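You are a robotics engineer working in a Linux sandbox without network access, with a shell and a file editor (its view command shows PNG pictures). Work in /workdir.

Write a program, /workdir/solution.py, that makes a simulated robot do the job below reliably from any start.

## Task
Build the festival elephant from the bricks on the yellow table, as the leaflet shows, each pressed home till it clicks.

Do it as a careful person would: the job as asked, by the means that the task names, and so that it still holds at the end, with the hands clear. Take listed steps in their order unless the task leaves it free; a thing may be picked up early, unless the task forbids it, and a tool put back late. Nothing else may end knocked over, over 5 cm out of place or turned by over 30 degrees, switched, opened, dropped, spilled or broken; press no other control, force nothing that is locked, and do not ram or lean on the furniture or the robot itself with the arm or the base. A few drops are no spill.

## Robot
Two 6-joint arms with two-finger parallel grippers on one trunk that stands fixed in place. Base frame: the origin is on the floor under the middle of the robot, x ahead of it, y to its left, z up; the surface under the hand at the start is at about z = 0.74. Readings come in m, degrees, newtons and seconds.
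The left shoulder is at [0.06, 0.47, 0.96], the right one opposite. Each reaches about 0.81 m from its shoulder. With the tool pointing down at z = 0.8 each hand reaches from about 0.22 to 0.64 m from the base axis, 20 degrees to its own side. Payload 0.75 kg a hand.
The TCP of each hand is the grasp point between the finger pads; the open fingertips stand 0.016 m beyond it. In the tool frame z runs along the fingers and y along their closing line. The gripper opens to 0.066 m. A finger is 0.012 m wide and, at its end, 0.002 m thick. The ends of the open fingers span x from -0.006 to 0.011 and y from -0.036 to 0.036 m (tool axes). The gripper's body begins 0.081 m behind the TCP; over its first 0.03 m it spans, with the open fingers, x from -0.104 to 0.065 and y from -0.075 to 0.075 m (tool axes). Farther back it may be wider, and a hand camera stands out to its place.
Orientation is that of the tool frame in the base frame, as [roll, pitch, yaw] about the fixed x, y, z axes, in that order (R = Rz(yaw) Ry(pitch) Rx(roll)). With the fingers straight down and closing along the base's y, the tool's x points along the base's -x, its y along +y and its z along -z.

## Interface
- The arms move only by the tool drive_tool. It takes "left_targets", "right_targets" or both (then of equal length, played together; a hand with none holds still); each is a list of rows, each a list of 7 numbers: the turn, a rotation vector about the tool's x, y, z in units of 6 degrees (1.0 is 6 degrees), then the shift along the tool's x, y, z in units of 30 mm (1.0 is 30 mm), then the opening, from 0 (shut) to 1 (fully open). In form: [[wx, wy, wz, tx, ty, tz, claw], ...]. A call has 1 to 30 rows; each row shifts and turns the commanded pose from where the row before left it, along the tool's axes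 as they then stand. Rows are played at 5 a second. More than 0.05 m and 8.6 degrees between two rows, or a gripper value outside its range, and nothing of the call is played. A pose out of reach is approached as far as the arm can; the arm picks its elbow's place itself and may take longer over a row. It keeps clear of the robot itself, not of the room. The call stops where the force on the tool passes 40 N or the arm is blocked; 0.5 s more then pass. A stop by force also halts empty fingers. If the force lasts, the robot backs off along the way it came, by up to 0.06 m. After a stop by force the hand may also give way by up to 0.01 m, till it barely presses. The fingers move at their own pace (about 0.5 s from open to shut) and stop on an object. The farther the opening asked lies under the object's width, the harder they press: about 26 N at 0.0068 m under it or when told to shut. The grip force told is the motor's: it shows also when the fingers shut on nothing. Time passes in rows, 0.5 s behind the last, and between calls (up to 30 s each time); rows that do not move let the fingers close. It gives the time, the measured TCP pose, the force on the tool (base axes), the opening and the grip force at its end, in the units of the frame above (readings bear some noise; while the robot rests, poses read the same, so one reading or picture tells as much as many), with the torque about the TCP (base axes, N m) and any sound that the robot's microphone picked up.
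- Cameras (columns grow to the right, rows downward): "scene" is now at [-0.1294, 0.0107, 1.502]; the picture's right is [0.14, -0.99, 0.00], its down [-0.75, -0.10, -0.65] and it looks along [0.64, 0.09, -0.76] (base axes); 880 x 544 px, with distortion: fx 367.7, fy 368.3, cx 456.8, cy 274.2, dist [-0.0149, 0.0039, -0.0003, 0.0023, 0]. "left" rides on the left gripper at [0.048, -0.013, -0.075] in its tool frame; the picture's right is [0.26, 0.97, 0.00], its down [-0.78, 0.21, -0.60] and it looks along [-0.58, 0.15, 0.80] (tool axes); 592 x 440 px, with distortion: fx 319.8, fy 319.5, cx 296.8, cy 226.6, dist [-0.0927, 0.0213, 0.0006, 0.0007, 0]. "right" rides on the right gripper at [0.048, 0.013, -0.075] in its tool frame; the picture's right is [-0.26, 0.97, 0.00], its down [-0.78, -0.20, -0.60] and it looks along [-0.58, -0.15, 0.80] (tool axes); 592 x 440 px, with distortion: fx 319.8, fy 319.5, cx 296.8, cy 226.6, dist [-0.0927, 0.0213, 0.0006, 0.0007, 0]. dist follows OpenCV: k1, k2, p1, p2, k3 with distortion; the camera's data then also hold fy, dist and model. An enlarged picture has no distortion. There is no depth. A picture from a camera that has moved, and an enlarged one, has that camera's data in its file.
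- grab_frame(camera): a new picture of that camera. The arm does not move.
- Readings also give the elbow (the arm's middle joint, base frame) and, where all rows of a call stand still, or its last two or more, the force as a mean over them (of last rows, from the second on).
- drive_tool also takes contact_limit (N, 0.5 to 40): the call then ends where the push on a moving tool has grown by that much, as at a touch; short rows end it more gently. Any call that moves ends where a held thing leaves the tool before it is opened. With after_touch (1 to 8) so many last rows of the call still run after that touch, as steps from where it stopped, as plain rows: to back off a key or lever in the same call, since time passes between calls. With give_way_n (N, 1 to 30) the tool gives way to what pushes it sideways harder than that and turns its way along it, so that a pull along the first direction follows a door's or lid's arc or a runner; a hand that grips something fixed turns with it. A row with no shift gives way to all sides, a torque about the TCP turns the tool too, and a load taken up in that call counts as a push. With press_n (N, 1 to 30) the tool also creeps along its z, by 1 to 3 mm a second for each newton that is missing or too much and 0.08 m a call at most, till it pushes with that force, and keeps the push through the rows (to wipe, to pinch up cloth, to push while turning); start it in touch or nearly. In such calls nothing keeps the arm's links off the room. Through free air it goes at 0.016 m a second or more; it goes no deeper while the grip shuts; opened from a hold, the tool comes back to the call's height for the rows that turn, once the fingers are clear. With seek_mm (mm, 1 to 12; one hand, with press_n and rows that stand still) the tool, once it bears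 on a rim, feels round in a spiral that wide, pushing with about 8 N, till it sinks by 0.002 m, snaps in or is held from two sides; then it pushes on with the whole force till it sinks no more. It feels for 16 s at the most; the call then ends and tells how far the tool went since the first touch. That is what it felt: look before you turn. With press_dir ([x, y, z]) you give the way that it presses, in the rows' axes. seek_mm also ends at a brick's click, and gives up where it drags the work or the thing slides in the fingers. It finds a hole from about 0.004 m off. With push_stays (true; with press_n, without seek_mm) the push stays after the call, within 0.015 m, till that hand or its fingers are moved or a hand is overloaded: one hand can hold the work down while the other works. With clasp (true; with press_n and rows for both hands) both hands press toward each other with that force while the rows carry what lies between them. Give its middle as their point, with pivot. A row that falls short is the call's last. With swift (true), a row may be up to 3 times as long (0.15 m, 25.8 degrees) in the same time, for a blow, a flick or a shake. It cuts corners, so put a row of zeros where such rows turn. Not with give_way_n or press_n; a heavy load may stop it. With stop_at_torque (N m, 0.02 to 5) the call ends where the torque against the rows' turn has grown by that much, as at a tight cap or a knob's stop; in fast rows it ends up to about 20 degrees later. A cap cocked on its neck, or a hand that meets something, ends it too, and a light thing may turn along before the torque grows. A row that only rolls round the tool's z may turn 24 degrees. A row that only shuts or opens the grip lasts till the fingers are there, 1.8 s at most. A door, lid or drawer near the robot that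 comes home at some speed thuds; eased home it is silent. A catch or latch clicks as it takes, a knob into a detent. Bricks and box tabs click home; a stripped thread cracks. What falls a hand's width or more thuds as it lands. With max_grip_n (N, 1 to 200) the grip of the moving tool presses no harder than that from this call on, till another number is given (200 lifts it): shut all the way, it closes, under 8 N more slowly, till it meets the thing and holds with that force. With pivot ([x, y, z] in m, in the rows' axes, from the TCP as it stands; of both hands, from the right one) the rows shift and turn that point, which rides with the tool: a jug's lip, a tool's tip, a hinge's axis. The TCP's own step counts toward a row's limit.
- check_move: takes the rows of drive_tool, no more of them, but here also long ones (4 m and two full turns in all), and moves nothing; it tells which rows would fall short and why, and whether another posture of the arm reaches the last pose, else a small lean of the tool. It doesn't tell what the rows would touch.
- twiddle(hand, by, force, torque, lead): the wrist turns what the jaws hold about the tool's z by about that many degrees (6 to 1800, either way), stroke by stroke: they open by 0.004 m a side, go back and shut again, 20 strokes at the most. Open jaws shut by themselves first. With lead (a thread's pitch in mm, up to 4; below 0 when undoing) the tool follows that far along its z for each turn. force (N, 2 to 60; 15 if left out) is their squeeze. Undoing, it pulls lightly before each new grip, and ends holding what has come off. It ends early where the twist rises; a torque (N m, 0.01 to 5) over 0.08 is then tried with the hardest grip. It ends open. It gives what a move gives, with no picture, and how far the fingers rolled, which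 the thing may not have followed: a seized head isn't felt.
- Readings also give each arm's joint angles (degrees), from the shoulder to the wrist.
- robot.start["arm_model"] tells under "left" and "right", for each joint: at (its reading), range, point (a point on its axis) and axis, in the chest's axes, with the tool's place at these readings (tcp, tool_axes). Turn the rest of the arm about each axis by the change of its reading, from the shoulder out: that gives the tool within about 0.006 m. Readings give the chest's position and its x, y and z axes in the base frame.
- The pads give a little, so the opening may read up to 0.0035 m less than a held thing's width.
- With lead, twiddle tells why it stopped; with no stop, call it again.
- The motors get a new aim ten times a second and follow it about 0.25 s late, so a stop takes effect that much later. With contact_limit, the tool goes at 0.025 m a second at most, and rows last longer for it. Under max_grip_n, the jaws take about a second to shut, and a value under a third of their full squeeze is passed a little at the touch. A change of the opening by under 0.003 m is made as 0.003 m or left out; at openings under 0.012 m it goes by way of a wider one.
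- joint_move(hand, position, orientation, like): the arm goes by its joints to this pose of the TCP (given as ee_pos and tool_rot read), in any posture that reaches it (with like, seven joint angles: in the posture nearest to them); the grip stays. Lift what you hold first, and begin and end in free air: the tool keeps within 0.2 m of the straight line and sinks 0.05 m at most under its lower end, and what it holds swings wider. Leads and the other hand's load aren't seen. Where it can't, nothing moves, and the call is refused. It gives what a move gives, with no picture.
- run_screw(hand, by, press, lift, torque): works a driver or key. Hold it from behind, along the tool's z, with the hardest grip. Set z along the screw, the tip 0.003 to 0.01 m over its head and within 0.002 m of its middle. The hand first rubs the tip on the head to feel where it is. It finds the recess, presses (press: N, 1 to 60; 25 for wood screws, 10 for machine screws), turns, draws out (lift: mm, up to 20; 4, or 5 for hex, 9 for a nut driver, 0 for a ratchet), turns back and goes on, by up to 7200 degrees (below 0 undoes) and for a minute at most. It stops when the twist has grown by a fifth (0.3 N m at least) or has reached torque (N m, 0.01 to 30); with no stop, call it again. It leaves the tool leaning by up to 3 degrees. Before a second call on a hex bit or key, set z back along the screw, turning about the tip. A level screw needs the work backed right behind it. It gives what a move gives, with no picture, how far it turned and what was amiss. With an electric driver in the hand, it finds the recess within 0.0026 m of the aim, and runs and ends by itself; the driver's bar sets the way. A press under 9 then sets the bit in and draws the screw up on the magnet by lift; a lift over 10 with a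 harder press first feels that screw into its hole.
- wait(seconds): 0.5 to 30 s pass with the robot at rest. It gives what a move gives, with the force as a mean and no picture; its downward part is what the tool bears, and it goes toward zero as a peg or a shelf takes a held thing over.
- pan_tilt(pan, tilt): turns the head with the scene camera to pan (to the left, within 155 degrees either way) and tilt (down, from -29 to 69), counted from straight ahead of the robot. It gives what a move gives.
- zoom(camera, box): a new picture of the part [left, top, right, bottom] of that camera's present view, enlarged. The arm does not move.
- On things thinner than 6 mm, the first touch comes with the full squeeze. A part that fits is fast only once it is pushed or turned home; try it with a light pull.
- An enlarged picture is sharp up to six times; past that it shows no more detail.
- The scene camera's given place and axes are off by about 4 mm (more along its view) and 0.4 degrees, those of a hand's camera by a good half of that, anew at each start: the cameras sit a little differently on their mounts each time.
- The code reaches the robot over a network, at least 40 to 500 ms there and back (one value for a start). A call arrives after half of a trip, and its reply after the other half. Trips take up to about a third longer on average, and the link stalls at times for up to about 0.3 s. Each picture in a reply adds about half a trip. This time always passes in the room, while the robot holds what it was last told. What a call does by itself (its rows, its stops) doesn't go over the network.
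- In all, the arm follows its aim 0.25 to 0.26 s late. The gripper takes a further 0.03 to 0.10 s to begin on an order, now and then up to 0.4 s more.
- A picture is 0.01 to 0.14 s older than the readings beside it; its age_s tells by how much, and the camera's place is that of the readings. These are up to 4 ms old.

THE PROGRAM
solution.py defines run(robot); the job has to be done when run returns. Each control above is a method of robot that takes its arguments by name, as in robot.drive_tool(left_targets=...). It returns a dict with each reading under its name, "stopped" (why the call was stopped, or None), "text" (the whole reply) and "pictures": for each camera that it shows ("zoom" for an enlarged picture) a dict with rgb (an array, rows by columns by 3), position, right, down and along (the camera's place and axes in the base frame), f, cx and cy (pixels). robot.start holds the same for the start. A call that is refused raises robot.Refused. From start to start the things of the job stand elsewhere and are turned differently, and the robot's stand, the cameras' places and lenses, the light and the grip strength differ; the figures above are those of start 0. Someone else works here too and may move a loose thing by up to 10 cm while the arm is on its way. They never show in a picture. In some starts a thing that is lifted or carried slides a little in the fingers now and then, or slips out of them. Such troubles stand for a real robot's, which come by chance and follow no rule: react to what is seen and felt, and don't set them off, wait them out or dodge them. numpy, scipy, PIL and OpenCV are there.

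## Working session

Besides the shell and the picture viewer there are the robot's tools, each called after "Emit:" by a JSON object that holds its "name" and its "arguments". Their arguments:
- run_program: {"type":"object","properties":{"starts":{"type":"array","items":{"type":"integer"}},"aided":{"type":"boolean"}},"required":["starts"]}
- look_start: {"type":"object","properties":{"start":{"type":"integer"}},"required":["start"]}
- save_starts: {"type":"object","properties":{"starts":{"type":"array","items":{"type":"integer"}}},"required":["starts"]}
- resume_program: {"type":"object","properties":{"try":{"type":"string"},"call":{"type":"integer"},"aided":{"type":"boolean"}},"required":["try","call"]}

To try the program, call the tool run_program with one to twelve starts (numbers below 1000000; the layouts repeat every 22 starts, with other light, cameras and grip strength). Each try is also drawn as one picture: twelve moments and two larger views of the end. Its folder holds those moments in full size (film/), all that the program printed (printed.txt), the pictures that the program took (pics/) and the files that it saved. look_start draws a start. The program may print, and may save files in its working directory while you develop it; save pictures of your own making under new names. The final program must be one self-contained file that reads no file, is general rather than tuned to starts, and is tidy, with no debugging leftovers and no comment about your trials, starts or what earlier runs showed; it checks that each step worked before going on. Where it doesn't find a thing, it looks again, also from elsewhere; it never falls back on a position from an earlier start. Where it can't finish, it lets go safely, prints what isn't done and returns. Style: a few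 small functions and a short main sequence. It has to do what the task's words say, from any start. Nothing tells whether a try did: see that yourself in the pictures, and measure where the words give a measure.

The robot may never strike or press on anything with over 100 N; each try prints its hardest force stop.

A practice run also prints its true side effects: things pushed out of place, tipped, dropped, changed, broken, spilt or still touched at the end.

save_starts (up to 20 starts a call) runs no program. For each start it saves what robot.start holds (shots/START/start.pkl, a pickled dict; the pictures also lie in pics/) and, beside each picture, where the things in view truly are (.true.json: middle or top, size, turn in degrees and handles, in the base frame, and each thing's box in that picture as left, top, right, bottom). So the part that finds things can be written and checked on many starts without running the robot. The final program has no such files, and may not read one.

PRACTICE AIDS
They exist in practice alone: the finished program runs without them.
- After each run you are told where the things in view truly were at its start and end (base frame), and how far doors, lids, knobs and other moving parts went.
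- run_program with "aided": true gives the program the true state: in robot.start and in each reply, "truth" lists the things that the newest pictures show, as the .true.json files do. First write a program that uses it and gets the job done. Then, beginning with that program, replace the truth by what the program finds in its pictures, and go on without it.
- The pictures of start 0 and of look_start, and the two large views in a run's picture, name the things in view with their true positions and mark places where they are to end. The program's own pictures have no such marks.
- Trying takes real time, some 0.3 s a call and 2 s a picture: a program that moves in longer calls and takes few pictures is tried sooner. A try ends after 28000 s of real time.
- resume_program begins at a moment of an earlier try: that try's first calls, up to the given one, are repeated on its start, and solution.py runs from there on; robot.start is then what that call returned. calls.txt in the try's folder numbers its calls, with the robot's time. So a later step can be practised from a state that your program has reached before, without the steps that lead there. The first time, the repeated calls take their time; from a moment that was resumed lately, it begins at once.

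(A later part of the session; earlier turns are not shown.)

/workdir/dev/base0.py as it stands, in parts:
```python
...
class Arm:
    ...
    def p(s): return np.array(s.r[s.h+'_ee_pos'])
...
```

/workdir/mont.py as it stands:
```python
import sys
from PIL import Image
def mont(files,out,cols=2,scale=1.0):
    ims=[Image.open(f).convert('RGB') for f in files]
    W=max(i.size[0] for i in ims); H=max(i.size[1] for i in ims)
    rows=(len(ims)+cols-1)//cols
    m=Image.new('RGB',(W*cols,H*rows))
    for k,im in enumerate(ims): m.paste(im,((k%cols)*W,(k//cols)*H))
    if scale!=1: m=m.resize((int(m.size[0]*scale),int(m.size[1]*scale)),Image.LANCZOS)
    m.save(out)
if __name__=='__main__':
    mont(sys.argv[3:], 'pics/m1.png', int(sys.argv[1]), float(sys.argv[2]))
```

Emit:
{"name": "run_program", "arguments": {"starts": [5,12], "aided": true}}

```text
start 5: the program ran to its end; ended at 137 s after 94 calls; force stops 0; side effects: none; picture: runs/005_start5/film.png
truly, at the start (base frame, m): green base plate middle [0.357, 0.001, 0.745], turned -152.0 degrees; grey two-by-two brick middle [0.631, 0.225, 0.752], turned -145.0 degrees; grey two-by-two brick middle [0.493, -0.287, 0.752], turned 146.0 degrees; grey two-by-six brick middle [0.534, -0.077, 0.752], turned -100.0 degrees; grey two-by-two sloped brick middle [0.323, 0.247, 0.752], turned 49.0 degrees; grey one-by-two brick middle [0.514, 0.239, 0.752], turned 69.0 degrees; red two-by-four brick middle [0.438, -0.212, 0.752], turned 92.0 degrees; grey two-by-four brick middle [0.299, -0.183, 0.752], turned 170.0 degrees; pink two-by-four brick middle [0.64, -0.109, 0.752], turned -117.0 degrees; grey two-by-two sloped brick middle [0.563, 0.22, 0.752], turned -108.0 degrees; blue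 two-by-two brick middle [0.501, 0.084, 0.752], turned -22.0 degrees; orange round brick middle [0.555, -0.242, 0.752], turned -139.0 degrees
truly, at the end (base frame, m): green base plate middle [0.357, 0.001, 0.745], turned -152.0 degrees; grey two-by-two brick middle [0.632, 0.225, 0.752], turned -146.0 degrees; grey two-by-two brick middle [0.499, -0.289, 0.752], turned 158.0 degrees; grey two-by-six brick middle [0.534, -0.077, 0.752], turned -100.0 degrees; grey two-by-two sloped brick middle [0.321, 0.243, 0.752], turned 58.0 degrees; grey one-by-two brick middle [0.549, 0.223, 0.748], turned 80.0 degrees; red two-by-four brick middle [0.446, -0.212, 0.752], turned 102.0 degrees; grey two-by-four brick middle [0.301, -0.193, 0.752], turned 168.0 degrees; pink two-by-four brick middle [0.64, -0.109, 0.752], turned -117.0 degrees; grey two-by-two sloped brick middle [0.594, 0.225, 0.752], turned -95.0 degrees; blue two-by-two brick middle [0.501, 0.084, 0.752], turned -22.0 degrees; orange round brick middle [0.561, -0.244, 0.752], turned -137.0 degrees
0.0308 29.7 None {}
grey one-by-two brick t 46.8 [0.5179 0.2361 0.8257] [-179.8, 0.3, 158.9] F [0.0, 0.4, 1.1] w 0.0657 0.0 None {}
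 low t 49.2 [0.5139 0.2391 0.7639] [-179.9, 0.1, 158.8] F [0.2, -0.1, 0.7] w 0.0657 0.1 None {}
 grip t 51.0 [0.5136 0.2398 0.763 ] [179.9, 0.1, 158.7] F [-1.0, 0.6, 2.0] w 0.0309 30.4 None {}
 up t 52.5 [0.5079 0.2428 0.7801] [179.9, -2.2, 158.9] F [0.0, -0.5, -2.5] w 0.0309 29.9 None {}
grey two-by-two sloped brick t 61.9 [0.5649 0.2185 0.8271] [-179.5, -0.2, -108.0] F [-1.1, 0.5, 0.5] w 0.0659 0.2 None {}
 low t 64.4 [0.5642 0.2193 0.7729] [-179.6, 0.0, -107.7] F [-4.6, 2.5, 13.3] w 0.066 0.7 None {}
 grip t 65.9 [0.5664 0.2186 0.7725] [-179.2, -0.1, -107.8] F [-2.2, -0.7, 10.0] w 0.0 24.0 None {}
 up t 67.2 [0.5561 0.2244 0.7729] [177.4, 0.3, -107.8] F [2.8, -1.4, -0.9] w 0.0 23.5 None {}
grey two-by-two brick t 80.7 [ 0.4979 -0.2863  0.8253] [179.6, 0.2, 145.8] F [1.2, 0.2, 0.8] w 0.066 0.0 None {}
 low t 83.1 [ 0.4927 -0.2881  0.7638] [-179.9, -0.1, 145.9] F [-0.1, -0.1, 2.1] w 0.066 0.1 None {}
 grip t 84.6 [ 0.4925 -0.2881  0.7633] [-179.8, -0.1, 146.1] F [-0.1, -1.2, 3.3] w 0.031 29.5 None {}
 up t 86.1 [ 0.4872 -0.2892  0.785 ] [-178.9, -0.7, 146.1] F [1.3, 0.4, -2.6] w 0.031 30.2 None {}
red two-by-four brick t 94.2 [ 0.4416 -0.2093  0.8347] [178.5, -0.7, 91.7] F [0.1, -0.4, 0.5] w 0.066 0.0 None {}
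 low t 96.6 [ 0.435  -0.2116  0.7632] [-179.5, 0.0, 92.0] F [-0.6, 0.2, 0.8] w 0.066 0.1 None {}
 grip t 97.9 [ 0.435  -0.2116  0.7625] [-179.5, -0.1, 92.1] F [-1.4, 0.0, 1.7] w 0.0307 30.5 None {}
 up t 99.4 [ 0.4322 -0.2159  0.7853] [-178.5, 0.9, 91.9] F [0.7, -0.6, -1.8] w 0.0307 30.2 None {}
grey two-by-four brick t 108.5 [ 0.3006 -0.1803  0.8301] [178.7, 0.7, 170.0] F [-0.2, 0.3, 1.3] w 0.0657 0.1 None {}
 low t 110.9 [ 0.2975 -0.1832  0.7638] [-179.9, -0.1, 170.0] F [0.2, -0.2, 0.8] w 0.0657 0.0 None {}
 grip t 112.8 [ 0.2978 -0.1831  0.7634] [-179.9, -0.1, 170.2] F [-1.3, 0.0, 4.8] w 0.0308 30.3 None {}
 up t 114.3 [ 0.2944 -0.1881  0.7893] [-178.4, -0.8, 170.1] F [0.7, 1.8, -2.3] w 0.0308 29.6 None {}
orange round brick t 122.9 [ 0.5561 -0.239   0.8251] [179.8, 0.7, -138.4] F [-1.5, 0.9, 0.8] w 0.0658 0.0 None {}
 low t 125.3 [ 0.5552 -0.2423  0.7655] [179.9, 0.2, -138.8] F [0.1, -0.4, 0.7] w 0.0658 0.0 None {}
 grip t 127.1 [ 0.5555 -0.2434  0.7644] [-179.9, 0.1, -139.0] F [-2.4, -1.0, 2.0] w 0.0304 30.6 None {}
 up t 128.4 [ 0.5479 -0.2469  0.7793] [179.5, -2.1, -139.0] F [0.4, 0.0, -2.1] w 0.0304 30.1 None {}

start 12: the program ran to its end; ended at 154 s after 116 calls; force stops 0; side effects: none; picture: runs/005_start12/film.png
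truly, at the start (base frame, m): green base plate middle [0.519, 0.189, 0.745], turned -92.0 degrees; grey two-by-two brick middle [0.306, 0.589, 0.752], turned 126.0 degrees; grey two-by-two brick middle [0.417, 0.009, 0.752], turned -124.0 degrees; grey two-by-six brick middle [0.627, 0.211, 0.752], turned -114.0 degrees; grey two-by-two sloped brick middle [0.58, 0.409, 0.752], turned 10.0 degrees; grey one-by-two brick middle [0.413, 0.597, 0.752], turned 22.0 degrees; red two-by-four brick middle [0.451, -0.065, 0.752], turned -19.0 degrees; grey two-by-four brick middle [0.596, -0.175, 0.752], turned 138.0 degrees; pink two-by-four brick middle [0.315, 0.296, 0.752], turned 137.0 degrees; grey two-by-two sloped brick middle [0.353, 0.202, 0.752], turned 61.0 degrees; blue two-by-two brick middle [0.31, 0.386, 0.752], turned 110.0 degrees; orange round brick middle [0.391, 0.126, 0.752], turned -51.0 degrees
truly, at the end (base frame, m): green base plate middle [0.519, 0.189, 0.745], turned -92.0 degrees; grey two-by-two brick middle [0.311, 0.592, 0.752], turned 137.0 degrees; grey two-by-two brick middle [0.429, -0.011, 0.752], turned -123.0 degrees; grey two-by-six brick middle [0.627, 0.211, 0.752], turned -114.0 degrees; grey two-by-two sloped brick middle [0.59, 0.41, 0.752], turned 4.0 degrees; grey one-by-two brick middle [0.432, 0.6, 0.752], turned 21.0 degrees; red two-by-four brick middle [0.451, -0.07, 0.752], turned -18.0 degrees; grey two-by-four brick middle [0.596, -0.175, 0.752], turned 138.0 degrees; pink two-by-four brick middle [0.313, 0.296, 0.752], turned 136.0 degrees; grey two-by-two sloped brick middle [0.363, 0.204, 0.752], turned 52.0 degrees; blue two-by-two brick middle [0.312, 0.385, 0.752], turned 110.0 degrees; orange round brick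 middle [0.399, 0.115, 0.752], turned -47.0 degrees
 -169.7] F [1.6, 0.1, -2.0] w 0.0306 28.1 None {}
grey one-by-two brick t 69.5 [0.4146 0.5978 0.8284] [178.8, 0.6, 111.7] F [0.3, 0.3, 1.7] w 0.0656 0.0 None {}
 low t 71.6 [0.4112 0.5979 0.7634] [179.8, -0.3, 112.0] F [0.5, 0.1, 0.7] w 0.0656 0.0 None {}
 grip t 73.0 [0.4107 0.5976 0.762 ] [-180.0, -0.3, 112.0] F [0.7, -0.4, 4.1] w 0.0306 27.6 None {}
 up t 74.6 [0.4072 0.5946 0.7882] [-178.2, -0.2, 112.0] F [-1.7, -0.3, -2.9] w 0.0306 28.0 None {}
pink two-by-four brick t 82.5 [0.319  0.2932 0.8237] [179.5, 0.2, 137.1] F [-0.8, -0.1, 1.0] w 0.0656 0.1 None {}
 low t 84.4 [0.3164 0.2948 0.7666] [-179.9, 0.1, 137.0] F [-0.1, -0.9, 1.0] w 0.0656 0.1 None {}
 grip t 85.6 [0.3166 0.2943 0.7659] [-179.7, 0.3, 136.9] F [0.5, -0.3, 6.3] w 0.031 28.0 None {}
 up t 86.8 [0.3122 0.2972 0.7937] [-179.8, -0.8, 137.0] F [2.4, -0.8, -1.8] w 0.031 28.5 None {}
grey two-by-two sloped brick t 95.8 [0.3567 0.1977 0.8263] [-179.2, -0.1, -119.1] F [0.6, -0.3, 0.1] w 0.0659 0.2 None {}
 low t 98.0 [0.3516 0.2021 0.7622] [179.9, 0.1, -118.9] F [0.5, -2.1, 0.9] w 0.0659 0.1 None {}
 grip t 99.2 [0.3515 0.2014 0.7622] [179.9, -0.2, -119.1] F [0.2, 0.0, 6.4] w 0.0308 28.2 None {}
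 up t 100.6 [0.3471 0.2059 0.7884] [178.5, 0.3, -118.7] F [0.7, -0.3, -1.4] w 0.0308 28.0 None {}
blue two-by-two brick t 110.3 [0.3115 0.3842 0.825 ] [179.5, 0.6, 109.7] F [0.5, -0.6, 1.1] w 0.0658 0.1 None {}
 low t 112.6 [0.3108 0.3875 0.7646] [179.8, 0.2, 109.9] F [0.2, 0.6, 1.7] w 0.0658 0.0 None {}
 grip t 113.8 [0.3101 0.3884 0.7641] [179.9, -0.2, 110.0] F [-0.6, -0.7, 3.0] w 0.031 27.7 None {}
 up t 115.0 [0.3035 0.3887 0.7929] [-179.0, -0.7, 110.0] F [0.2, -0.3, -1.1] w 0.0308 28.2 None {}
orange round brick t 122.8 [0.398  0.1218 0.8272] [179.6, 0.5, 129.4] F [0.8, -0.3, 1.8] w 0.0658 0.1 None {}
 low t 125.0 [0.3865 0.126  0.7626] [-179.8, -0.1, 128.9] F [-0.8, 0.2, 1.3] w 0.0658 0.1 None {}
 grip t 126.7 [0.3868 0.1259 0.7623] [-179.8, 0.0, 129.0] F [0.0, 0.5, 1.8] w 0.0305 28.1 None {}
 up t 128.0 [0.3842 0.1316 0.7829] [-179.7, -2.1, 128.8] F [-1.3, -1.0, -1.9] w 0.0305 28.3 None {}
red two-by-four brick t 141.6 [ 0.4543 -0.0626  0.8249] [179.8, 0.5, 160.8] F [0.0, 0.8, 1.3] w 0.066 0.2 None {}
 low t 143.7 [ 0.4506 -0.0645  0.7659] [179.7, -0.3, 160.9] F [0.5, 0.6, 1.7] w 0.066 0.0 None {}
 grip t 144.9 [ 0.4506 -0.0646  0.7656] [179.7, -0.3, 160.9] F [-0.2, 0.2, 1.2] w 0.0305 28.0 None {}
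 up t 146.1 [ 0.4458 -0.0705  0.7784] [-178.4, -1.1, 160.9] F [1.7, 1.9, -1.7] w 0.0305 27.6 None {}
```

```bash
cd /workdir && ls runs/005_start5/*.png | tr '\n' ' '; python3 mont.py 3 1 runs/005_start5/{b4_look,b4_held,b4_heldz,b6_look,b6_held,b6_heldz,b11_look,b11_held,b11_heldz}.png
```

```text
runs/005_start5/b0_look.png runs/005_start5/b11_held.png runs/005_start5/b11_heldz.png runs/005_start5/b11_look.png runs/005_start5/b2_held.png runs/005_start5/b2_heldz.png runs/005_start5/b2_look.png runs/005_start5/b4_held.png runs/005_start5/b4_heldz.png runs/005_start5/b4_look.png runs/005_start5/b5_held.png runs/005_start5/b5_heldz.png runs/005_start5/b5_look.png runs/005_start5/b6_held.png runs/005_start5/b6_heldz.png runs/005_start5/b6_look.png runs/005_start5/b7_held.png runs/005_start5/b7_heldz.png runs/005_start5/b7_look.png runs/005_start5/b9_held.png runs/005_start5/b9_heldz.png runs/005_start5/b9_look.png runs/005_start5/film.png runs/005_start5/plate0.png runs/005_start5/plate1.png runs/005_start5/plate2.png 
```

View /workdir/pics/m1.png

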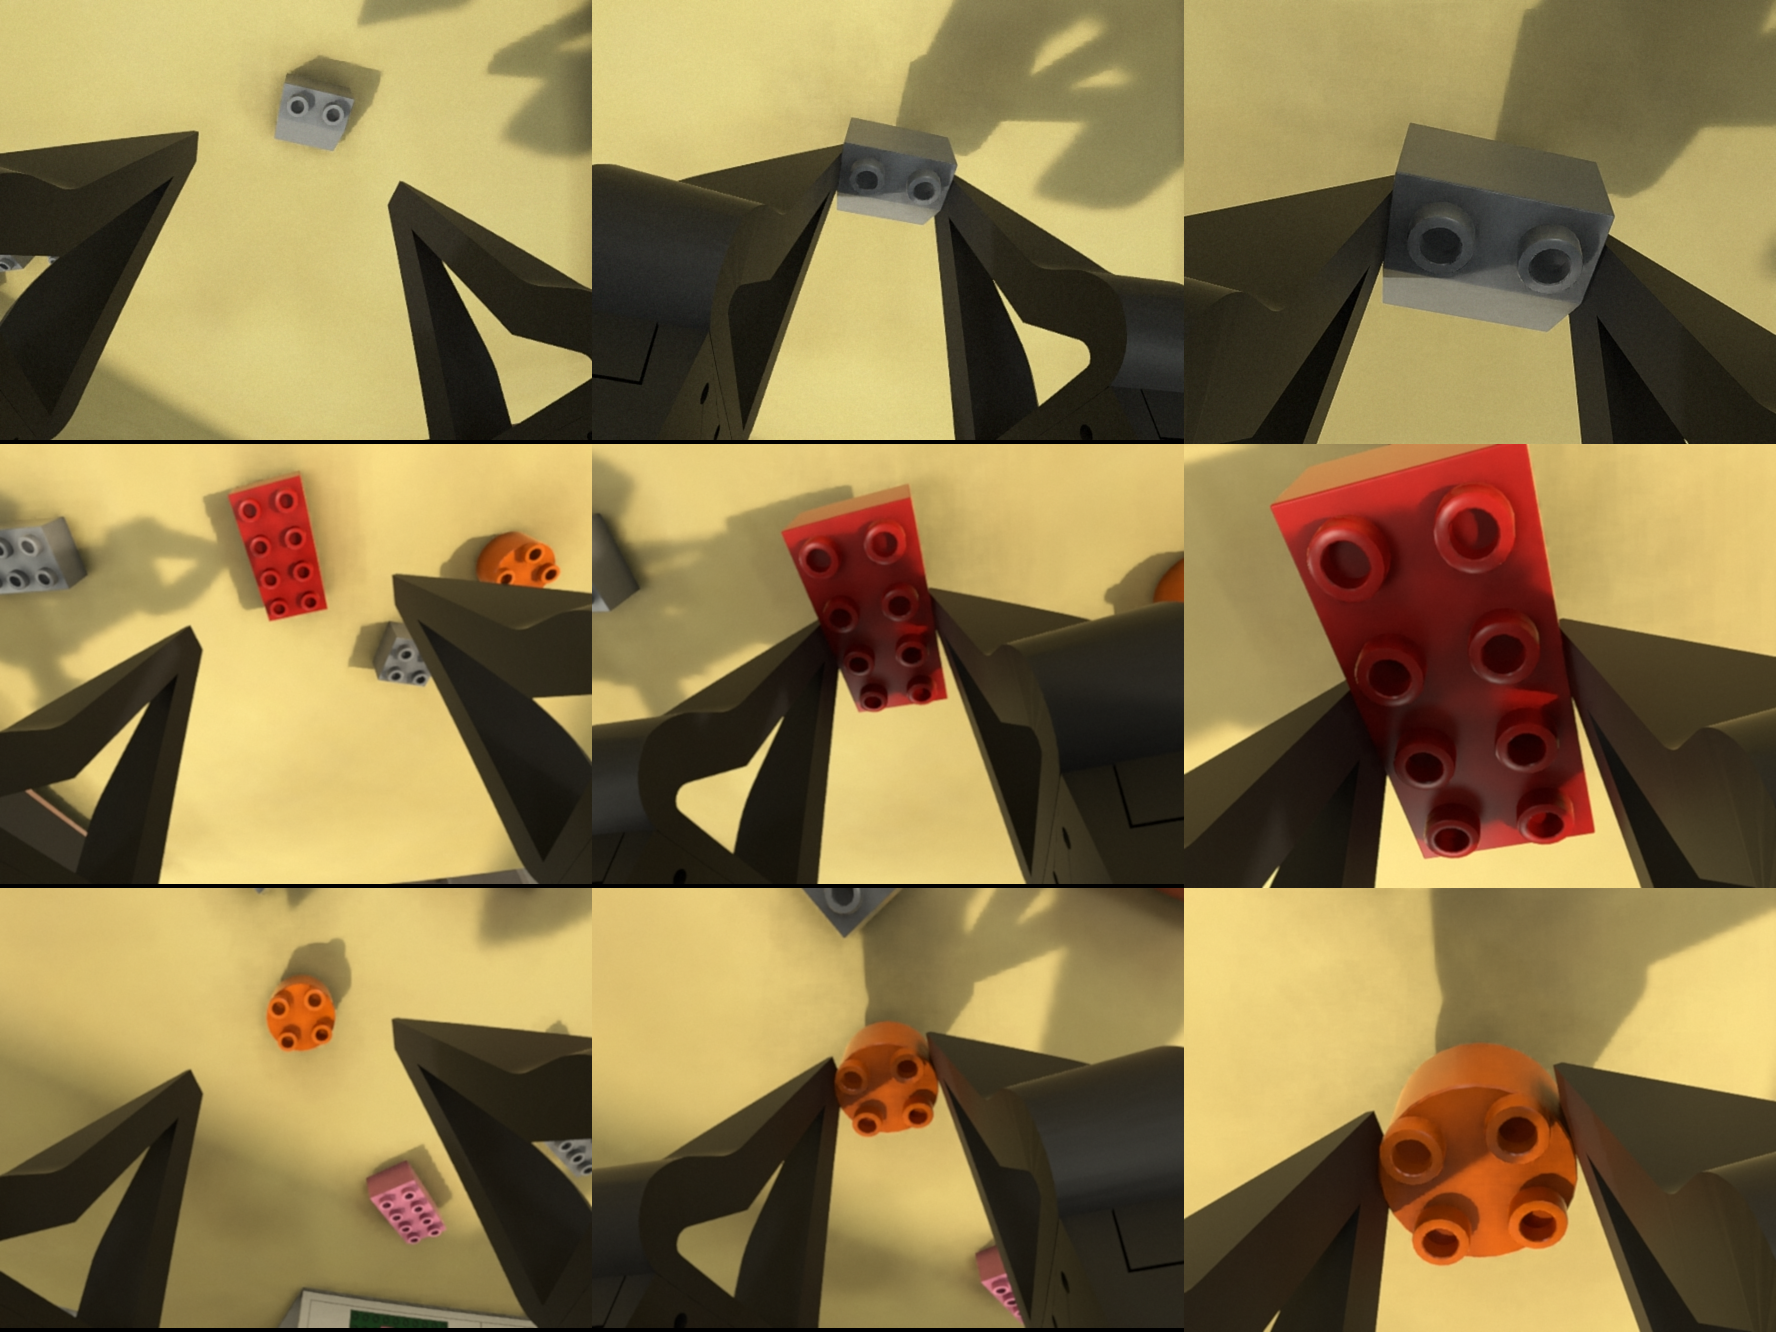

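```bash
cd /workdir && cat > dev/vis0.py <<'EOF'
import numpy as np, cv2
from scipy.spatial.transform import Rotation as Rot
from scipy.spatial import ConvexHull

PITCH, HIGH, STUD, R_OUT, R_IN, PLATE_H, GAP = 0.016, 0.0192, 0.0042, 0.0046, 0.003, 0.0064, 0.0001
TABLE = 0.74

def frame(p=(0, 0, 0), R=np.eye(3)):
    T = np.eye(4); T[:3, :3] = R; T[:3, 3] = p
    return T
def turn(v):
    return frame(R=Rot.from_rotvec(v).as_matrix())
def flat(x, y, z, yaw=0.0):
    return frame((x, y, z), Rot.from_euler('z', yaw, degrees=True).as_matrix())
inv = np.linalg.inv
def carry(T, P):
    return P @ T[:3, :3].T + T[:3, 3]
def twist(T):
    return np.r_[Rot.from_matrix(T[:3, :3]).as_rotvec(), T[:3, 3]]
def untwist(v):
    return frame(v[3:], Rot.from_rotvec(v[:3]).as_matrix())

class View:
    def __init__(self, pic):
        self.rgb = pic['rgb']
        self.f = np.array([pic['f'], pic.get('fy', pic['f'])])
        self.c = np.array([pic['cx'], pic['cy']])
        self.dist = np.array(pic.get('dist', np.zeros(5)), float)
        self.T = frame(pic['position'], Rot.from_matrix(np.c_[pic['right'], pic['down'], pic['along']]).as_matrix())
        self.Ti = inv(self.T)
        self.eye = self.T[:3, 3]
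        self.log = cv2.GaussianBlur(np.log(self.rgb.astype(np.float32) + 25), (0, 0), 0.8)
    def project(self, P):
        Q = carry(self.Ti, P)
        z = np.maximum(Q[..., 2], 1e-3)
        x, y = np.clip(Q[..., 0] / z, -2, 2), np.clip(Q[..., 1] / z, -2, 2)
        k1, k2, p1, p2, _ = self.dist
        r = x * x + y * y
        k = 1 + k1 * r + k2 * r * r
        return np.stack([x * k + 2 * p1 * x * y + p2 * (r + 2 * x * x), y * k + p1 * (r + 2 * y * y) + 2 * p2 * x * y], -1) * self.f + self.c
    def inside(self, uv, m=3):
        h, w = self.rgb.shape[:2]
        return (uv[..., 0] > m) & (uv[..., 0] < w - 1 - m) & (uv[..., 1] > m) & (uv[..., 1] < h - 1 - m)
    def sample(self, uv, img=None):
        uv = uv.astype(np.float32)
        return cv2.remap(self.log if img is None else img, uv[..., 0], uv[..., 1], cv2.INTER_LINEAR, borderMode=cv2.BORDER_REPLICATE)
EOF
cat > dev/t1.py <<'EOF'
import sys,pickle; sys.path.insert(0,'dev')
from vis0 import *
np.set_printoptions(precision=4,suppress=True,linewidth=200)
def rings(view,T,half,res=0.0004):
    xs=np.arange(-half[0],half[0],res); ys=np.arange(-half[1],half[1],res)
    G=np.stack(np.meshgrid(xs,ys)+(np.zeros((len(ys),len(xs))),),-1)
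    uv=view.project(carry(T,G))
    im=view.sample(uv).mean(2); im=cv2.GaussianBlur(im,(0,0),0.7)
    gx,gy=cv2.Sobel(im,cv2.CV_32F,1,0)/8,cv2.Sobel(im,cv2.CV_32F,0,1)/8
    m=np.hypot(gx,gy)+0.015; ok=view.inside(uv); gx=gx/m*ok; gy=gy/m*ok
    k=np.arange(-14,15)*res; X,Y=np.meshgrid(k,k); r=np.hypot(X,Y)+1e-9
    a=np.exp(-((r-R_IN+0.0001)/0.0005)**2); b=np.exp(-((r-R_OUT)/0.0005)**2)
    w=0.65*a/a.sum()-0.35*b/b.sum()
    S=cv2.filter2D(gx,-1,w*X/r)+cv2.filter2D(gy,-1,w*Y/r)
    return S,xs,ys,view.sample(uv,view.rgb)
if __name__=='__main__':
  out=[]
  for f,i in [('runs/005_start5/plate0',0),('runs/005_start12/plate1',0),('runs/005_start5/b4_look',4),('runs/005_start5/b6_look',6),('runs/005_start5/b11_look',11),('runs/005_start12/b5_look',5)]:
    d=pickle.load(open(f+'.pkl','rb')); v=View(d['pic'])
    t=min(d['truth'],key=lambda t:np.linalg.norm(np.array(t['centre'][:2])-d['p'][:2]))
    T=flat(*t['centre'][:2],t['foot_top_z'][1],t['yaw'])
    S,xs,ys,im=rings(v,T,(0.11,0.07))
    print(f,S.max())
    out.append(np.hstack([im,np.repeat(np.clip(S*400,0,255).astype(np.uint8)[...,None],3,2)]))
  cv2.imwrite('pics/m1.png',np.vstack([np.hstack(out[i:i+2]) for i in (0,2,4)])[...,::-1])
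EOF
python3 dev/t1.py
```

```text
runs/005_start5/plate0 0.83411515
runs/005_start12/plate1 0.82791555
runs/005_start5/b4_look 0.7910724
runs/005_start5/b6_look 0.82145226
runs/005_start5/b11_look 0.8085
runs/005_start12/b5_look 0.79693425
```

View /workdir/pics/m1.png

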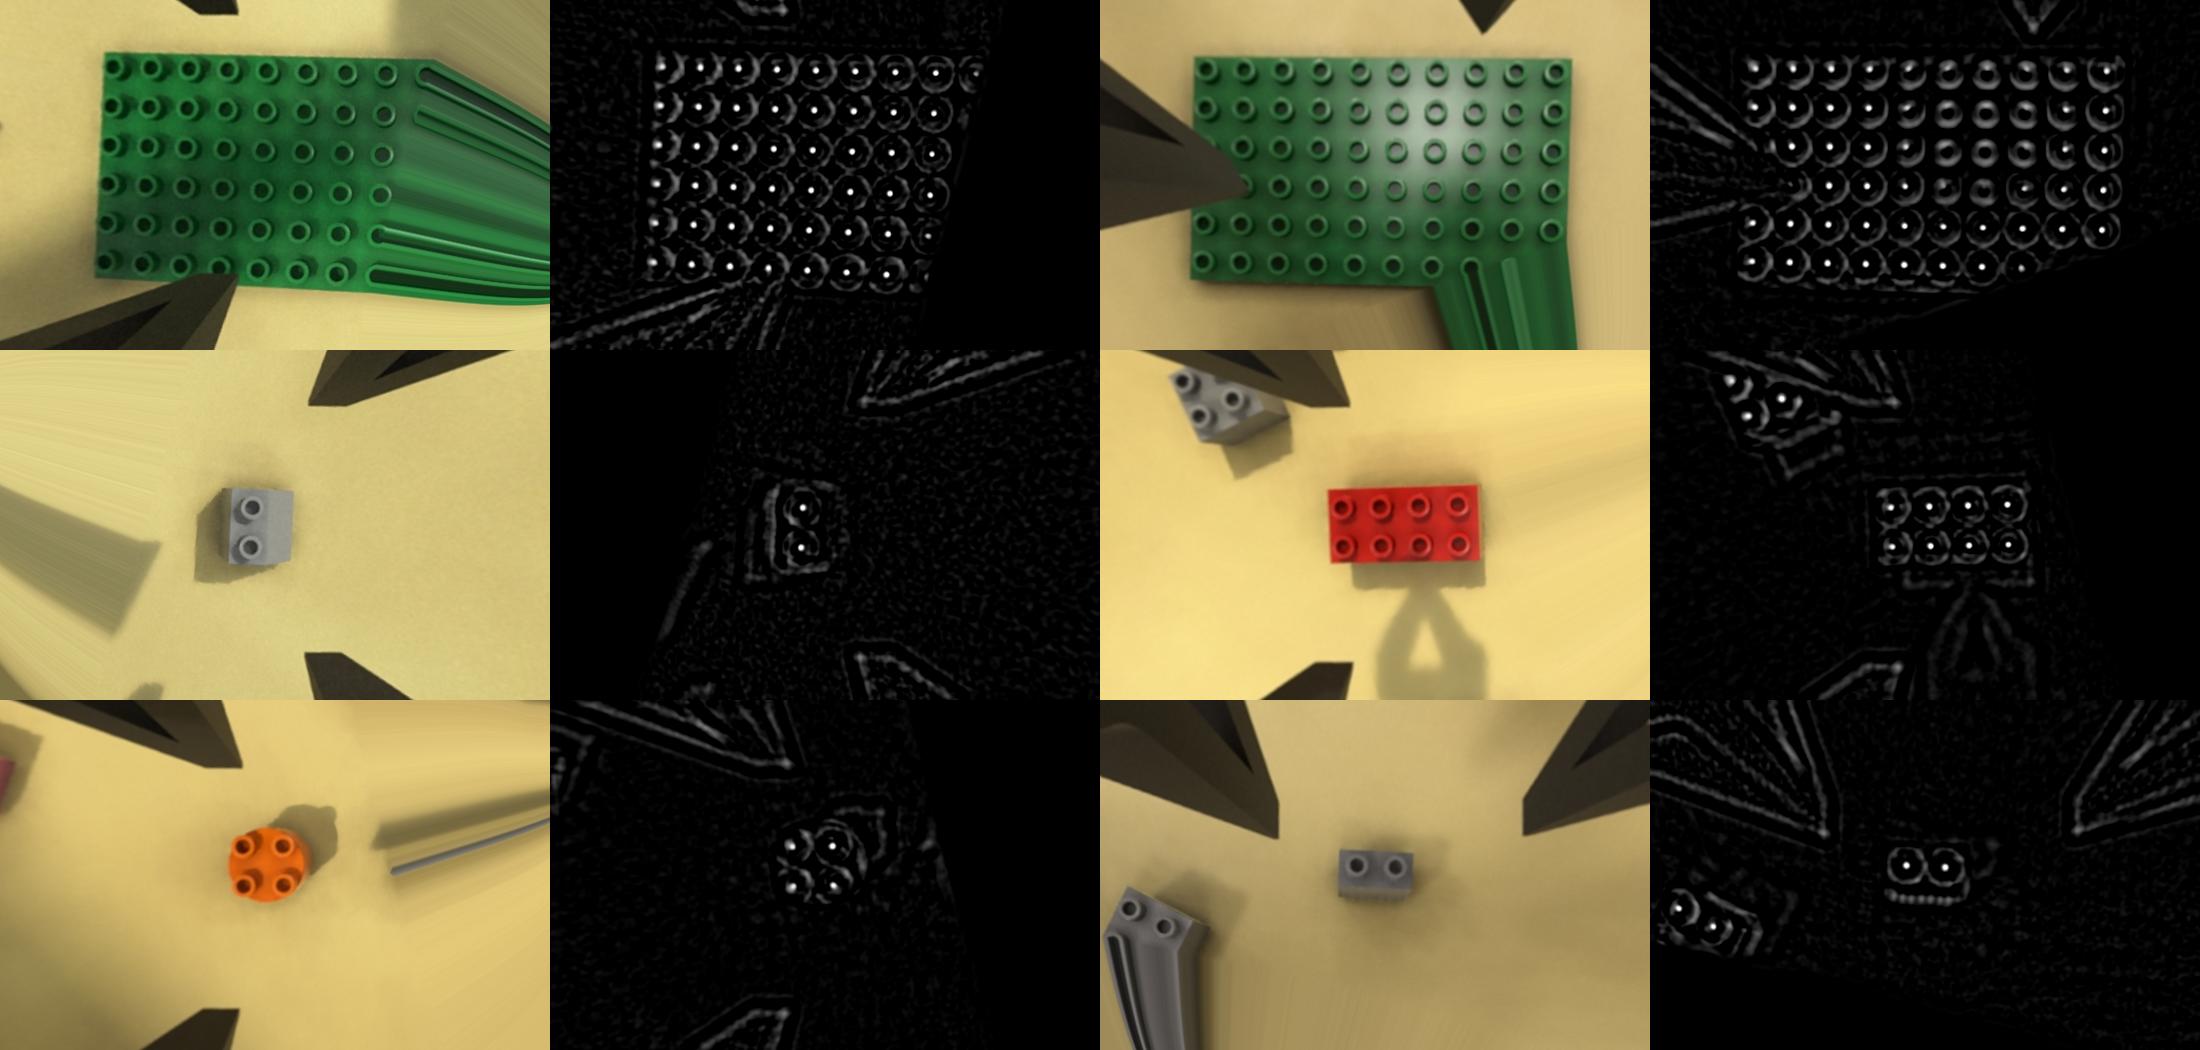

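```bash
cd /workdir && cat > dev/vis1.py <<'EOF'

TINTS = {'table': (0.08, -0.45), 'grey': (0.0, 0.0), 'pink': (0.45, 0.2), 'red': (1.15, -0.05),
         'orange': (0.65, -0.9), 'blue': (-0.55, 0.6), 'green': (-0.8, -0.5)}

def tint_names(log):
    uv = log[..., [0, 2]] - log[..., 1:2]
    d = ((uv[..., None, :] - np.array(list(TINTS.values()), np.float32)) ** 2).sum(-1)
    return d.argmin(-1)

def hull(points):
    return np.unique(ConvexHull(points).equations.round(6), axis=0)

def circle(c, r, n):
    a = (np.arange(n) + 0.5) * 2 * np.pi / n
    d = np.c_[np.cos(a), np.sin(a), 0 * a]
    return np.c_[c + r * d, -d[:, 1], d[:, 0], 0 * a]

def segment(a, b):
    n = max(2, int(np.linalg.norm(b - a) / 0.0016))
    t = np.linspace(0, 1, n + 2)[1:-1, None]
    return np.c_[a + t * (b - a), np.tile((b - a) / np.linalg.norm(b - a), (n, 1))]

LIP = 0.005
class Part:
    def __init__(self, colour, nx, ny, form='box', high=None):
        high = high or HIGH
        self.colour, self.form, self.high = colour, form, high
        a, b = nx * PITCH / 2 - GAP, ny * PITCH / 2 - GAP
        self.half = np.array([a, b])
        self.studs = np.array([[(i - (nx - 1) / 2) * PITCH, (j - (ny - 1) / 2) * PITCH, high + STUD]
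                               for i in range(1 if form == 'slope' else nx) for j in range(ny)])
        if form == 'round':
            self.lines = np.vstack([circle((0, 0, z), a, 56) for z in (0, high)])
            self.corners = self.lines[::2, :3]
        else:
            side = [(-a, 0), (a, 0)] + ([(a, LIP), (0, high)] if form == 'slope' else [(a, high)]) + [(-a, high)]
            u, v = (np.array([[x, y, z] for x, z in side]) for y in (-b, b))
            pairs = list(zip(u, v)) + list(zip(u, np.roll(u, 1, 0))) + list(zip(v, np.roll(v, 1, 0)))
            self.lines = np.vstack([segment(*p) for p in pairs])
            self.corners = np.vstack([u, v])
        self.rings = np.vstack([circle(s, r, 12) for s in self.studs for r in (R_IN, R_OUT)])

class Model:
    def __init__(self, placed):
        self.main = placed[0][0]
        move = lambda T, E: np.c_[carry(T, E[:, :3]), E[:, 3:] @ T[:3, :3].T]
        E = [np.vstack([move(T, p.lines), move(T, p.rings)]) for p, T in placed]
        self.owner = np.concatenate([np.full(len(e), i) for i, e in enumerate(E)])
        self.ring = np.concatenate([np.r_[np.zeros(len(p.lines), bool), np.ones(len(p.rings), bool)] for p, _ in placed])
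        self.points, self.tangents = np.hsplit(np.vstack(E), 2)
        self.solids = [hull(carry(T, p.corners)) for p, T in placed]
        self.studs = np.vstack([carry(T, p.studs) for p, T in placed])
    def seen(self, eye, P):
        ok = ~hidden(eye, P, self.solids, -0.0002)
        for z in np.unique(self.studs[:, 2].round(5)):
            S = self.studs[abs(self.studs[:, 2] - z) < 1e-4, :2]
            for level in (z - 0.0003, z - STUD / 2):
                i = np.flatnonzero(ok & (P[:, 2] < level) & (eye[2] > level))
                Q = P[i, :2] + (eye - P[i])[:, :2] * ((level - P[i, 2]) / (eye[2] - P[i, 2]))[:, None]
                ok[i] = (((Q[:, None] - S) ** 2).sum(-1) > (R_OUT + 0.0003) ** 2).all(1)
        return ok

def hidden(eye, P, solids, margin=0.0):
    out = np.zeros(P.shape[:-1], bool)
    for H in solids:
        start = H[:, :3] @ eye + H[:, 3] - margin
        rate = (P - eye) @ H[:, :3].T
        t = -start / np.where(abs(rate) < 1e-12, 1e-12, rate)
        out |= np.where(rate < 0, t, 0).max(-1) < np.minimum(np.where(rate >= 0, t, 1).min(-1), 1)
    return out

def visible(view, model, T, blockers):
    P = carry(T, model.points)
    return model.seen(carry(inv(T), view.eye), model.points) & view.inside(view.project(P)) & ~hidden(view.eye, P, blockers)

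def outline(view, model, T, i):
    P = carry(T, model.points[i])
    uv = view.project(P)
    t = view.project(P + model.tangents[i] @ T[:3, :3].T * 1e-4) - uv
    t /= np.linalg.norm(t, axis=1, keepdims=True) + 1e-12
    return P, uv, t, np.c_[-t[:, 1], t[:, 0]]

def support(view, model, T, blockers=()):
    i = np.flatnonzero(visible(view, model, T, blockers))
    if len(i) < 12:
        return i, np.zeros(len(i))
    _, uv, t, n = outline(view, model, T, i)
    s = view.sample(uv[:, None] + np.stack([n, -n, t, -t], 1))
    across, along = ((s[:, 0] - s[:, 1]) ** 2).sum(1), ((s[:, 2] - s[:, 3]) ** 2).sum(1)
    return i, (across - along) / (across + along + 0.004)

def solve(view, T, P, n, off, weight, prior, sigma):
    """One Gauss-Newton step: the model's points P are to move by off pixels along n."""
    uv = view.project(carry(T, P))
    J = np.stack([((view.project(carry(T @ untwist(d), P)) - uv) * n).sum(1) / 1e-5 for d in np.eye(6) * 1e-5], 1)
    Jp = np.eye(6) / sigma[:, None]
    rp = -twist(inv(prior) @ T) / sigma
    w, step = weight, np.zeros(6)
    for _ in range(4):
        step = np.linalg.solve(J.T * w @ J + Jp.T @ Jp, J.T * w @ off + Jp.T @ rp)
        r = abs(off - J @ step)
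        w = weight / (1 + (r / max(0.35, 1.5 * np.median(r))) ** 2) ** 2
    return T @ untwist(step)

def refine(view, model, T, prior, sigma, blockers=(), reaches=(0.002, 0.0015, 0.001, 0.0007, 0.0007)):
    for k, reach in enumerate(reaches):
        if k % 2 == 0:
            i = np.flatnonzero(visible(view, model, T, blockers))
        if len(i) < 12:
            return T
        P, uv, _, n = outline(view, model, T, i)
        scale = view.f[0] / np.linalg.norm(P - view.eye, axis=1)
        span = np.maximum(np.where(model.ring[i], 0.0007, reach) * scale, 1.2)
        u = np.linspace(-1, 1, 17) * span[:, None]
        at = uv[:, None] + u[..., None] * n[:, None]
        g = np.sqrt(((view.sample(at + 0.7 * n[:, None]) - view.sample(at - 0.7 * n[:, None])) ** 2).sum(-1))
        peak = (g[:, 1:-1] >= g[:, :-2]) & (g[:, 1:-1] > g[:, 2:])
        j = (np.minimum(g[:, 1:-1], 0.3) * peak * (1 - 0.5 * np.linspace(-1, 1, 17)[1:-1] ** 2)).argmax(1) + 1
        r = np.arange(len(i))
        a, b, c = g[r, j - 1], g[r, j], g[r, j + 1]
        off = u[r, j] + np.clip(0.5 * (a - c) / (a - 2 * b + c - 1e-9), -1, 1) * span / 8
        weight = 0.5 * peak[r, j - 1] * b * b / (b * b + 0.06 ** 2)
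        T = solve(view, T, model.points[i], n, off, weight, prior, sigma)
    return T

def plane_grid(half, res):
    xs, ys = (np.arange(-round(h / res), round(h / res) + 1) * res for h in half)
    return np.stack(np.meshgrid(xs, ys) + (np.zeros((len(ys), len(xs))),), -1)

def ring_map(view, T, half, res=0.0005):
    """How much each spot of the plane T looks like the top of a stud, and its colour."""
    G = plane_grid(half, res)
    uv = view.project(carry(T, G))
    log = view.sample(uv)
    grey = cv2.GaussianBlur(log.mean(2), (0, 0), 0.6)
    gx, gy = cv2.Sobel(grey, cv2.CV_32F, 1, 0) / 8, cv2.Sobel(grey, cv2.CV_32F, 0, 1) / 8
    norm = view.inside(uv) / (np.hypot(gx, gy) + 0.015)
    K = plane_grid((0.006, 0.006), res)
    r = np.linalg.norm(K, axis=-1) + 1e-9
    a, b = (np.exp(-((r - x) / 0.0005) ** 2) for x in (R_IN, R_OUT))
    w = (0.65 * a / a.sum() - 0.35 * b / b.sum()) / r
    S = cv2.filter2D((gx * norm).astype(np.float32), -1, w * K[..., 0]) + cv2.filter2D((gy * norm).astype(np.float32), -1, w * K[..., 1])
    return np.maximum(S, -0.7 * S), tint_names(cv2.blur(log, (15, 15))), G

def search(view, model, guess, span, yaws, sigma, blockers=(), tries=4):
    """Fit the model near the guess: match its studs over shifts and turns, then refine on its edges."""
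    part, res = model.main, 0.0005
    top = guess @ flat(0, 0, part.studs[0, 2])
    m = np.linalg.norm(part.half) + PITCH
    S, tint, G = ring_map(view, top, (span + m, span + m), res)
    names = list(TINTS)
    S = S * ((tint == names.index(part.colour)) | (tint == names.index('grey')) | (part.colour == 'grey') & (tint == 0))
    y, x = np.nonzero((S == cv2.dilate(S, np.ones((15, 15)))) & (S > 0.42))
    peaks = carry(top, G[y, x])
    C = carry(top, G[::2, ::2])
    open_ = view.inside(view.project(C), 10) & ~hidden(view.eye, C, blockers)
    spots = np.zeros(S.shape, np.float32)
    spots[y, x] = S[y, x]
    wide = 0.0012 + 0.015 * m
    D = cv2.GaussianBlur(spots, (0, 0), wide / res)[::2, ::2] * 2 * np.pi * (wide / res) ** 2
    plus, minus = ((D - 0.15) * open_).astype(np.float32), D
    studs = part.studs[:, :2]
    around = np.unique(np.vstack([studs + d for d in PITCH * np.array([(1, 0), (-1, 0), (0, 1), (0, -1)])]).round(4), axis=0)
    around = around[np.linalg.norm(around[:, None] - studs, axis=2).min(1) > 0.001]
    o, n = int(m / res / 2), int(span / res / 2)
    c = D.shape[0] // 2
    found = []
    for yaw in yaws:
        R = flat(0, 0, 0, yaw)[:2, :2]
        total = np.zeros((2 * n + 1, 2 * n + 1), np.float32)
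        for img, pts, sign in ((plus, studs, 1), (minus, around, -1)):
            for dx, dy in np.rint(pts @ R.T / res / 2).astype(int):
                total += sign * img[c + dy - n:c + dy + n + 1, c + dx - n:c + dx + n + 1]
        ys, xs = np.nonzero((total == cv2.dilate(total, np.ones((9, 9)))) & (total > max(0.3, 0.6 * total.max())))
        found += [(total[a, b], (b - n) * 2 * res, (a - n) * 2 * res, yaw) for a, b in zip(ys, xs)]
    fits, used = [], []
    for s, x, y, yaw in sorted(found, reverse=True):
        if len(used) >= tries:
            break
        if any(np.hypot(x - a, y - b) < 0.007 and abs((yaw - w + 180) % 360 - 180) < 30 for a, b, w in used):
            continue
        used.append((x, y, yaw))
        T = guess @ flat(x, y, 0, yaw)
        prior = guess @ flat(0, 0, 0, yaw)
        for gate in (0.004, 0.003, 0.002):
            uv, pv = view.project(carry(T, part.studs)), view.project(peaks)
            d = np.linalg.norm(uv[:, None] - pv, axis=2)
            k = np.flatnonzero(d.min(1) < gate * view.f[0] / np.linalg.norm(T[:3, 3] - view.eye))
            if len(k):
                off = (pv[d.argmin(1)] - uv)[k].ravel()
                T = solve(view, T, np.repeat(part.studs[k], 2, 0), np.tile(np.eye(2), (len(k), 1)), off, np.ones(2 * len(k)), prior, sigma)
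        T = refine(view, model, T, prior, sigma, blockers)
        fits.append((quality(view, model, T, blockers), T))
    return sorted(fits, key=lambda f: -f[0])

def quality(view, model, T, blockers=()):
    i, s = support(view, model, T, blockers)
    ring = model.ring[i]
    return 0.5 * (s[ring].sum() / (ring.sum() + 5) + s[~ring].sum() / ((~ring).sum() + 5))

def parts():
    return {'plate': Part('green', 10, 6, high=PLATE_H), 'grey 2x2': Part('grey', 2, 2), 'grey 2x6': Part('grey', 6, 2),
         'grey slope': Part('grey', 2, 2, 'slope'), 'grey 1x2': Part('grey', 1, 2), 'red 2x4': Part('red', 4, 2),
         'grey 2x4': Part('grey', 4, 2), 'pink 2x4': Part('pink', 4, 2), 'blue 2x2': Part('blue', 2, 2),
         'orange round': Part('orange', 2, 2, 'round')}
PARTS = parts()

def fingers(tool, width):
    out = []
    for s in (-1, 1):
        P = [(x, s * (width / 2 + y), z) for z, xs, ys in ((0.018, (-0.008, 0.008), (-0.001, 0.004)), (-0.062, (-0.024, 0.024), (-0.001, 0.036))) for x in xs for y in ys]
        out.append(hull(carry(tool, np.array(P))))
    return out
EOF
cat > dev/util.py <<'EOF'
import sys,pickle,glob,time,numpy as np,cv2
np.set_printoptions(precision=4,suppress=True,linewidth=200)
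KIND={'green base plate':'plate','grey two-by-two brick':'grey 2x2','grey two-by-six brick':'grey 2x6','grey two-by-two sloped brick':'grey slope','grey one-by-two brick':'grey 1x2','red two-by-four brick':'red 2x4','grey two-by-four brick':'grey 2x4','pink two-by-four brick':'pink 2x4','blue two-by-two brick':'blue 2x2','orange round brick':'orange round'}
def draw(L,view,items,blockers=(),k=2,crop=None):
    im=cv2.resize(view.rgb,None,fx=k,fy=k,interpolation=cv2.INTER_CUBIC)
    if len(blockers):
        h,w=view.rgb.shape[:2]
        U,V=np.meshgrid(np.arange(w),np.arange(h))
        K=np.array([[view.f[0],0,view.c[0]],[0,view.f[1],view.c[1]],[0,0,1]])
        xy=cv2.undistortPoints(np.stack([U,V],-1).reshape(-1,1,2).astype(np.float32),K,view.dist).reshape(h,w,2)
        P=L.carry(view.T,np.dstack([xy,np.ones((h,w))])*0.4)
        m=cv2.resize(L.hidden(view.eye,P,blockers).astype(np.uint8),None,fx=k,fy=k)
        cv2.drawContours(im,cv2.findContours(m,cv2.RETR_LIST,cv2.CHAIN_APPROX_NONE)[0],-1,(0,255,255),1)
    for it in items:
        model,T=it[:2]; b=it[2] if len(it)>2 else blockers
        i,s=L.support(view,model,T,b)
        uv=(view.project(L.carry(T,model.points[i]))+0.5)*k-0.5
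        for (u,v),q in zip(uv,s): cv2.circle(im,(int(u*16),int(v*16)),16,(0,255,0) if q>0.4 else (255,0,255),-1,cv2.LINE_AA,4)
    if crop is not None:
        c=(view.project(crop[0][None])[0]*k).astype(int); r=crop[1]
        im=np.pad(im,((r,r),(r,r),(0,0)))[max(c[1],0):max(c[1],0)+2*r,max(c[0],0):max(c[0],0)+2*r]
        im=np.pad(im,((0,2*r-im.shape[0]),(0,2*r-im.shape[1]),(0,0)))
    return im
def sheet(ims,cols,out='pics/m1.png'):
    H=max(i.shape[0] for i in ims);W=max(i.shape[1] for i in ims)
    m=np.zeros((H*((len(ims)+cols-1)//cols),W*cols,3),np.uint8)
    for k,i in enumerate(ims): m[k//cols*H:k//cols*H+i.shape[0],k%cols*W:k%cols*W+i.shape[1]]=i
    cv2.imwrite(out,m[...,::-1])
EOF
cat dev/vis0.py dev/vis1.py > dev/vis.py
cat > dev/t2.py <<'EOF'
import sys; sys.path.insert(0,'dev')
from util import *; import vis as L; from vis import *
ims=[];keep=[]
for f in sorted(glob.glob('runs/005_start*/*look.pkl')+glob.glob('runs/005_start*/plate*.pkl')):
    d=pickle.load(open(f,'rb')); v=View(d['pic'])
    t=min(d['truth'],key=lambda t:np.linalg.norm(np.array(t['centre'][:2])-d['p'][:2]))
    k=KIND[t['name']]
    T0=flat(*t['centre'][:2],TABLE,t['yaw']+(90 if k=='grey 1x2' else 0))
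    M=Model([(PARTS[k],np.eye(4))]); B=fingers(frame(d['p'],d['R']),0.066)
    t0=time.time()
    F=search(v,M,T0,0.03,np.arange(-12,13,3),np.array([.07,.07,1,.1,.1,.01]),B)
    if not F: print(f,'none'); continue
    q,T=F[0]; keep.append((f,k,T))
    tool=frame(d['p'],d['R']); true=T0@inv(T)@tool
    print(f[9:],d['hand'],k,np.round([x[0] for x in F],2),'rot err',np.degrees(Rot.from_matrix(true[:3,:3]@tool[:3,:3].T).as_rotvec()).round(1),'tcp err',((true-tool)[:3,3]*1000).round(1),'%.2fs'%(time.time()-t0))
    if len(ims)<2 or 'plate1' in f: ims.append(draw(L,v,[(M,T)],B,k=1.5))
sheet(ims,2); pickle.dump(keep,open('dev/keep.pkl','wb'))
EOF
python3 dev/t2.py
```

```text
start12/b0_look.pkl left plate [0.87 0.79 0.78 0.7 ] rot err [ 2.2 -0.5 -1.5] tcp err [ 0.8 -5.3  4.6] 0.33s
start12/b10_look.pkl left blue 2x2 [0.85] rot err [ 0.7 -0.9 -3.4] tcp err [-1.3  3.5  7.5] 0.06s
start12/b11_look.pkl left orange round [0.82] rot err [ 0.8 -1.2 -2.5] tcp err [-2.1  1.8  7.1] 0.04s
start12/b1_look.pkl left grey 2x2 [0.79 0.28] rot err [ 1.   0.5 -3.3] tcp err [-3.2  4.9  6.7] 0.06s
start12/b2_look.pkl left grey 2x2 [0.82] rot err [ 1.8 -1.3 -1.1] tcp err [-2.1 -5.2  5.8] 0.04s
start12/b4_look.pkl left grey slope [0.75 0.23 0.23] rot err [ 2.   1.7 -2. ] tcp err [-0.9 -1.5  5. ] 0.07s
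start12/b5_look.pkl left grey 1x2 [0.74 0.25 0.25] rot err [ 0.8 -0.3 -2.1] tcp err [-3.5  4.4  6.9] 0.06s
start12/b6_look.pkl right red 2x4 [0.87 0.61 0.58] rot err [-0.1  1.2  1.5] tcp err [-0.1  0.1  3.7] 0.08s
start12/b8_look.pkl left pink 2x4 [0.87 0.66 0.58 0.54] rot err [ 1.5 -0.7 -3.3] tcp err [-0.5  0.5  4.7] 0.10s
start12/b9_look.pkl left grey slope [0.78 0.24 0.23] rot err [ 0.5 -0.3 -2.5] tcp err [ 0.1 -3.7  4.2] 0.06s
start12/plate0.pkl left plate [0.87 0.78 0.77 0.7 ] rot err [ 2.2 -0.5 -1.5] tcp err [ 0.8 -5.3  4.5] 0.25s
start12/plate1.pkl left plate [0.83 0.66 0.65 0.51] rot err [ 2.1 -0.5 -1.5] tcp err [ 3.4 -3.8  4.2] 0.27s
start12/plate2.pkl left plate [0.93 0.73 0.72 0.66] rot err [ 2.2 -1.2 -1.4] tcp err [-3.1 -2.4  4.4] 0.25s
start5/b0_look.pkl left plate [0.92 0.83 0.73 0.61] rot err [ 1.7 -2.3 -2.4] tcp err [ 0.3 -2.6  0. ] 0.24s
start5/b11_look.pkl right orange round [0.81 0.17] rot err [-2.5  1.3  0.7] tcp err [-1.4 -4.1  6. ] 0.05s
start5/b2_look.pkl right grey 2x2 [0.78 0.28] rot err [-2.6  1.2  1.9] tcp err [-0.2 -2.2  4.7] 0.05s
start5/b4_look.pkl left grey slope [0.74 0.25 0.23] rot err [ 0.3 -0.4 -2.6] tcp err [ 1.2 -0.8  2.7] 0.06s
start5/b5_look.pkl left grey 1x2 [0.76 0.22 0.22] rot err [ 1.7 -2.  -2.5] tcp err [-1.9 -0.3  3.8] 0.07s
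start5/b6_look.pkl right red 2x4 [0.84 0.62 0.55] rot err [-3.1  0.4  1.9] tcp err [ 1.6 -4.6  4.3] 0.08s
start5/b7_look.pkl right grey 2x4 [0.79 0.7  0.52] rot err [-2.5  0.6  1.5] tcp err [ 3.6 -8.4  3.5] 0.09s
start5/b9_look.pkl left grey slope [0.76] rot err [ 0.8  0.1 -1.4] tcp err [ 2.8 -1.2  3.9] 0.04s
start5/plate0.pkl left plate [0.91 0.81 0.72 0.58] rot err [ 1.6 -2.3 -2.4] tcp err [ 0.2 -2.4 -0.2] 0.27s
start5/plate1.pkl left plate [0.88 0.69 0.65 0.61] rot err [ 1.7 -1.8 -2.4] tcp err [ 2.  -3.3 -0.1] 0.26s
start5/plate2.pkl left plate [0.91 0.69 0.68 0.64] rot err [ 0.6 -2.6 -2.4] tcp err [0.1 0.1 0.5] 0.25s
```

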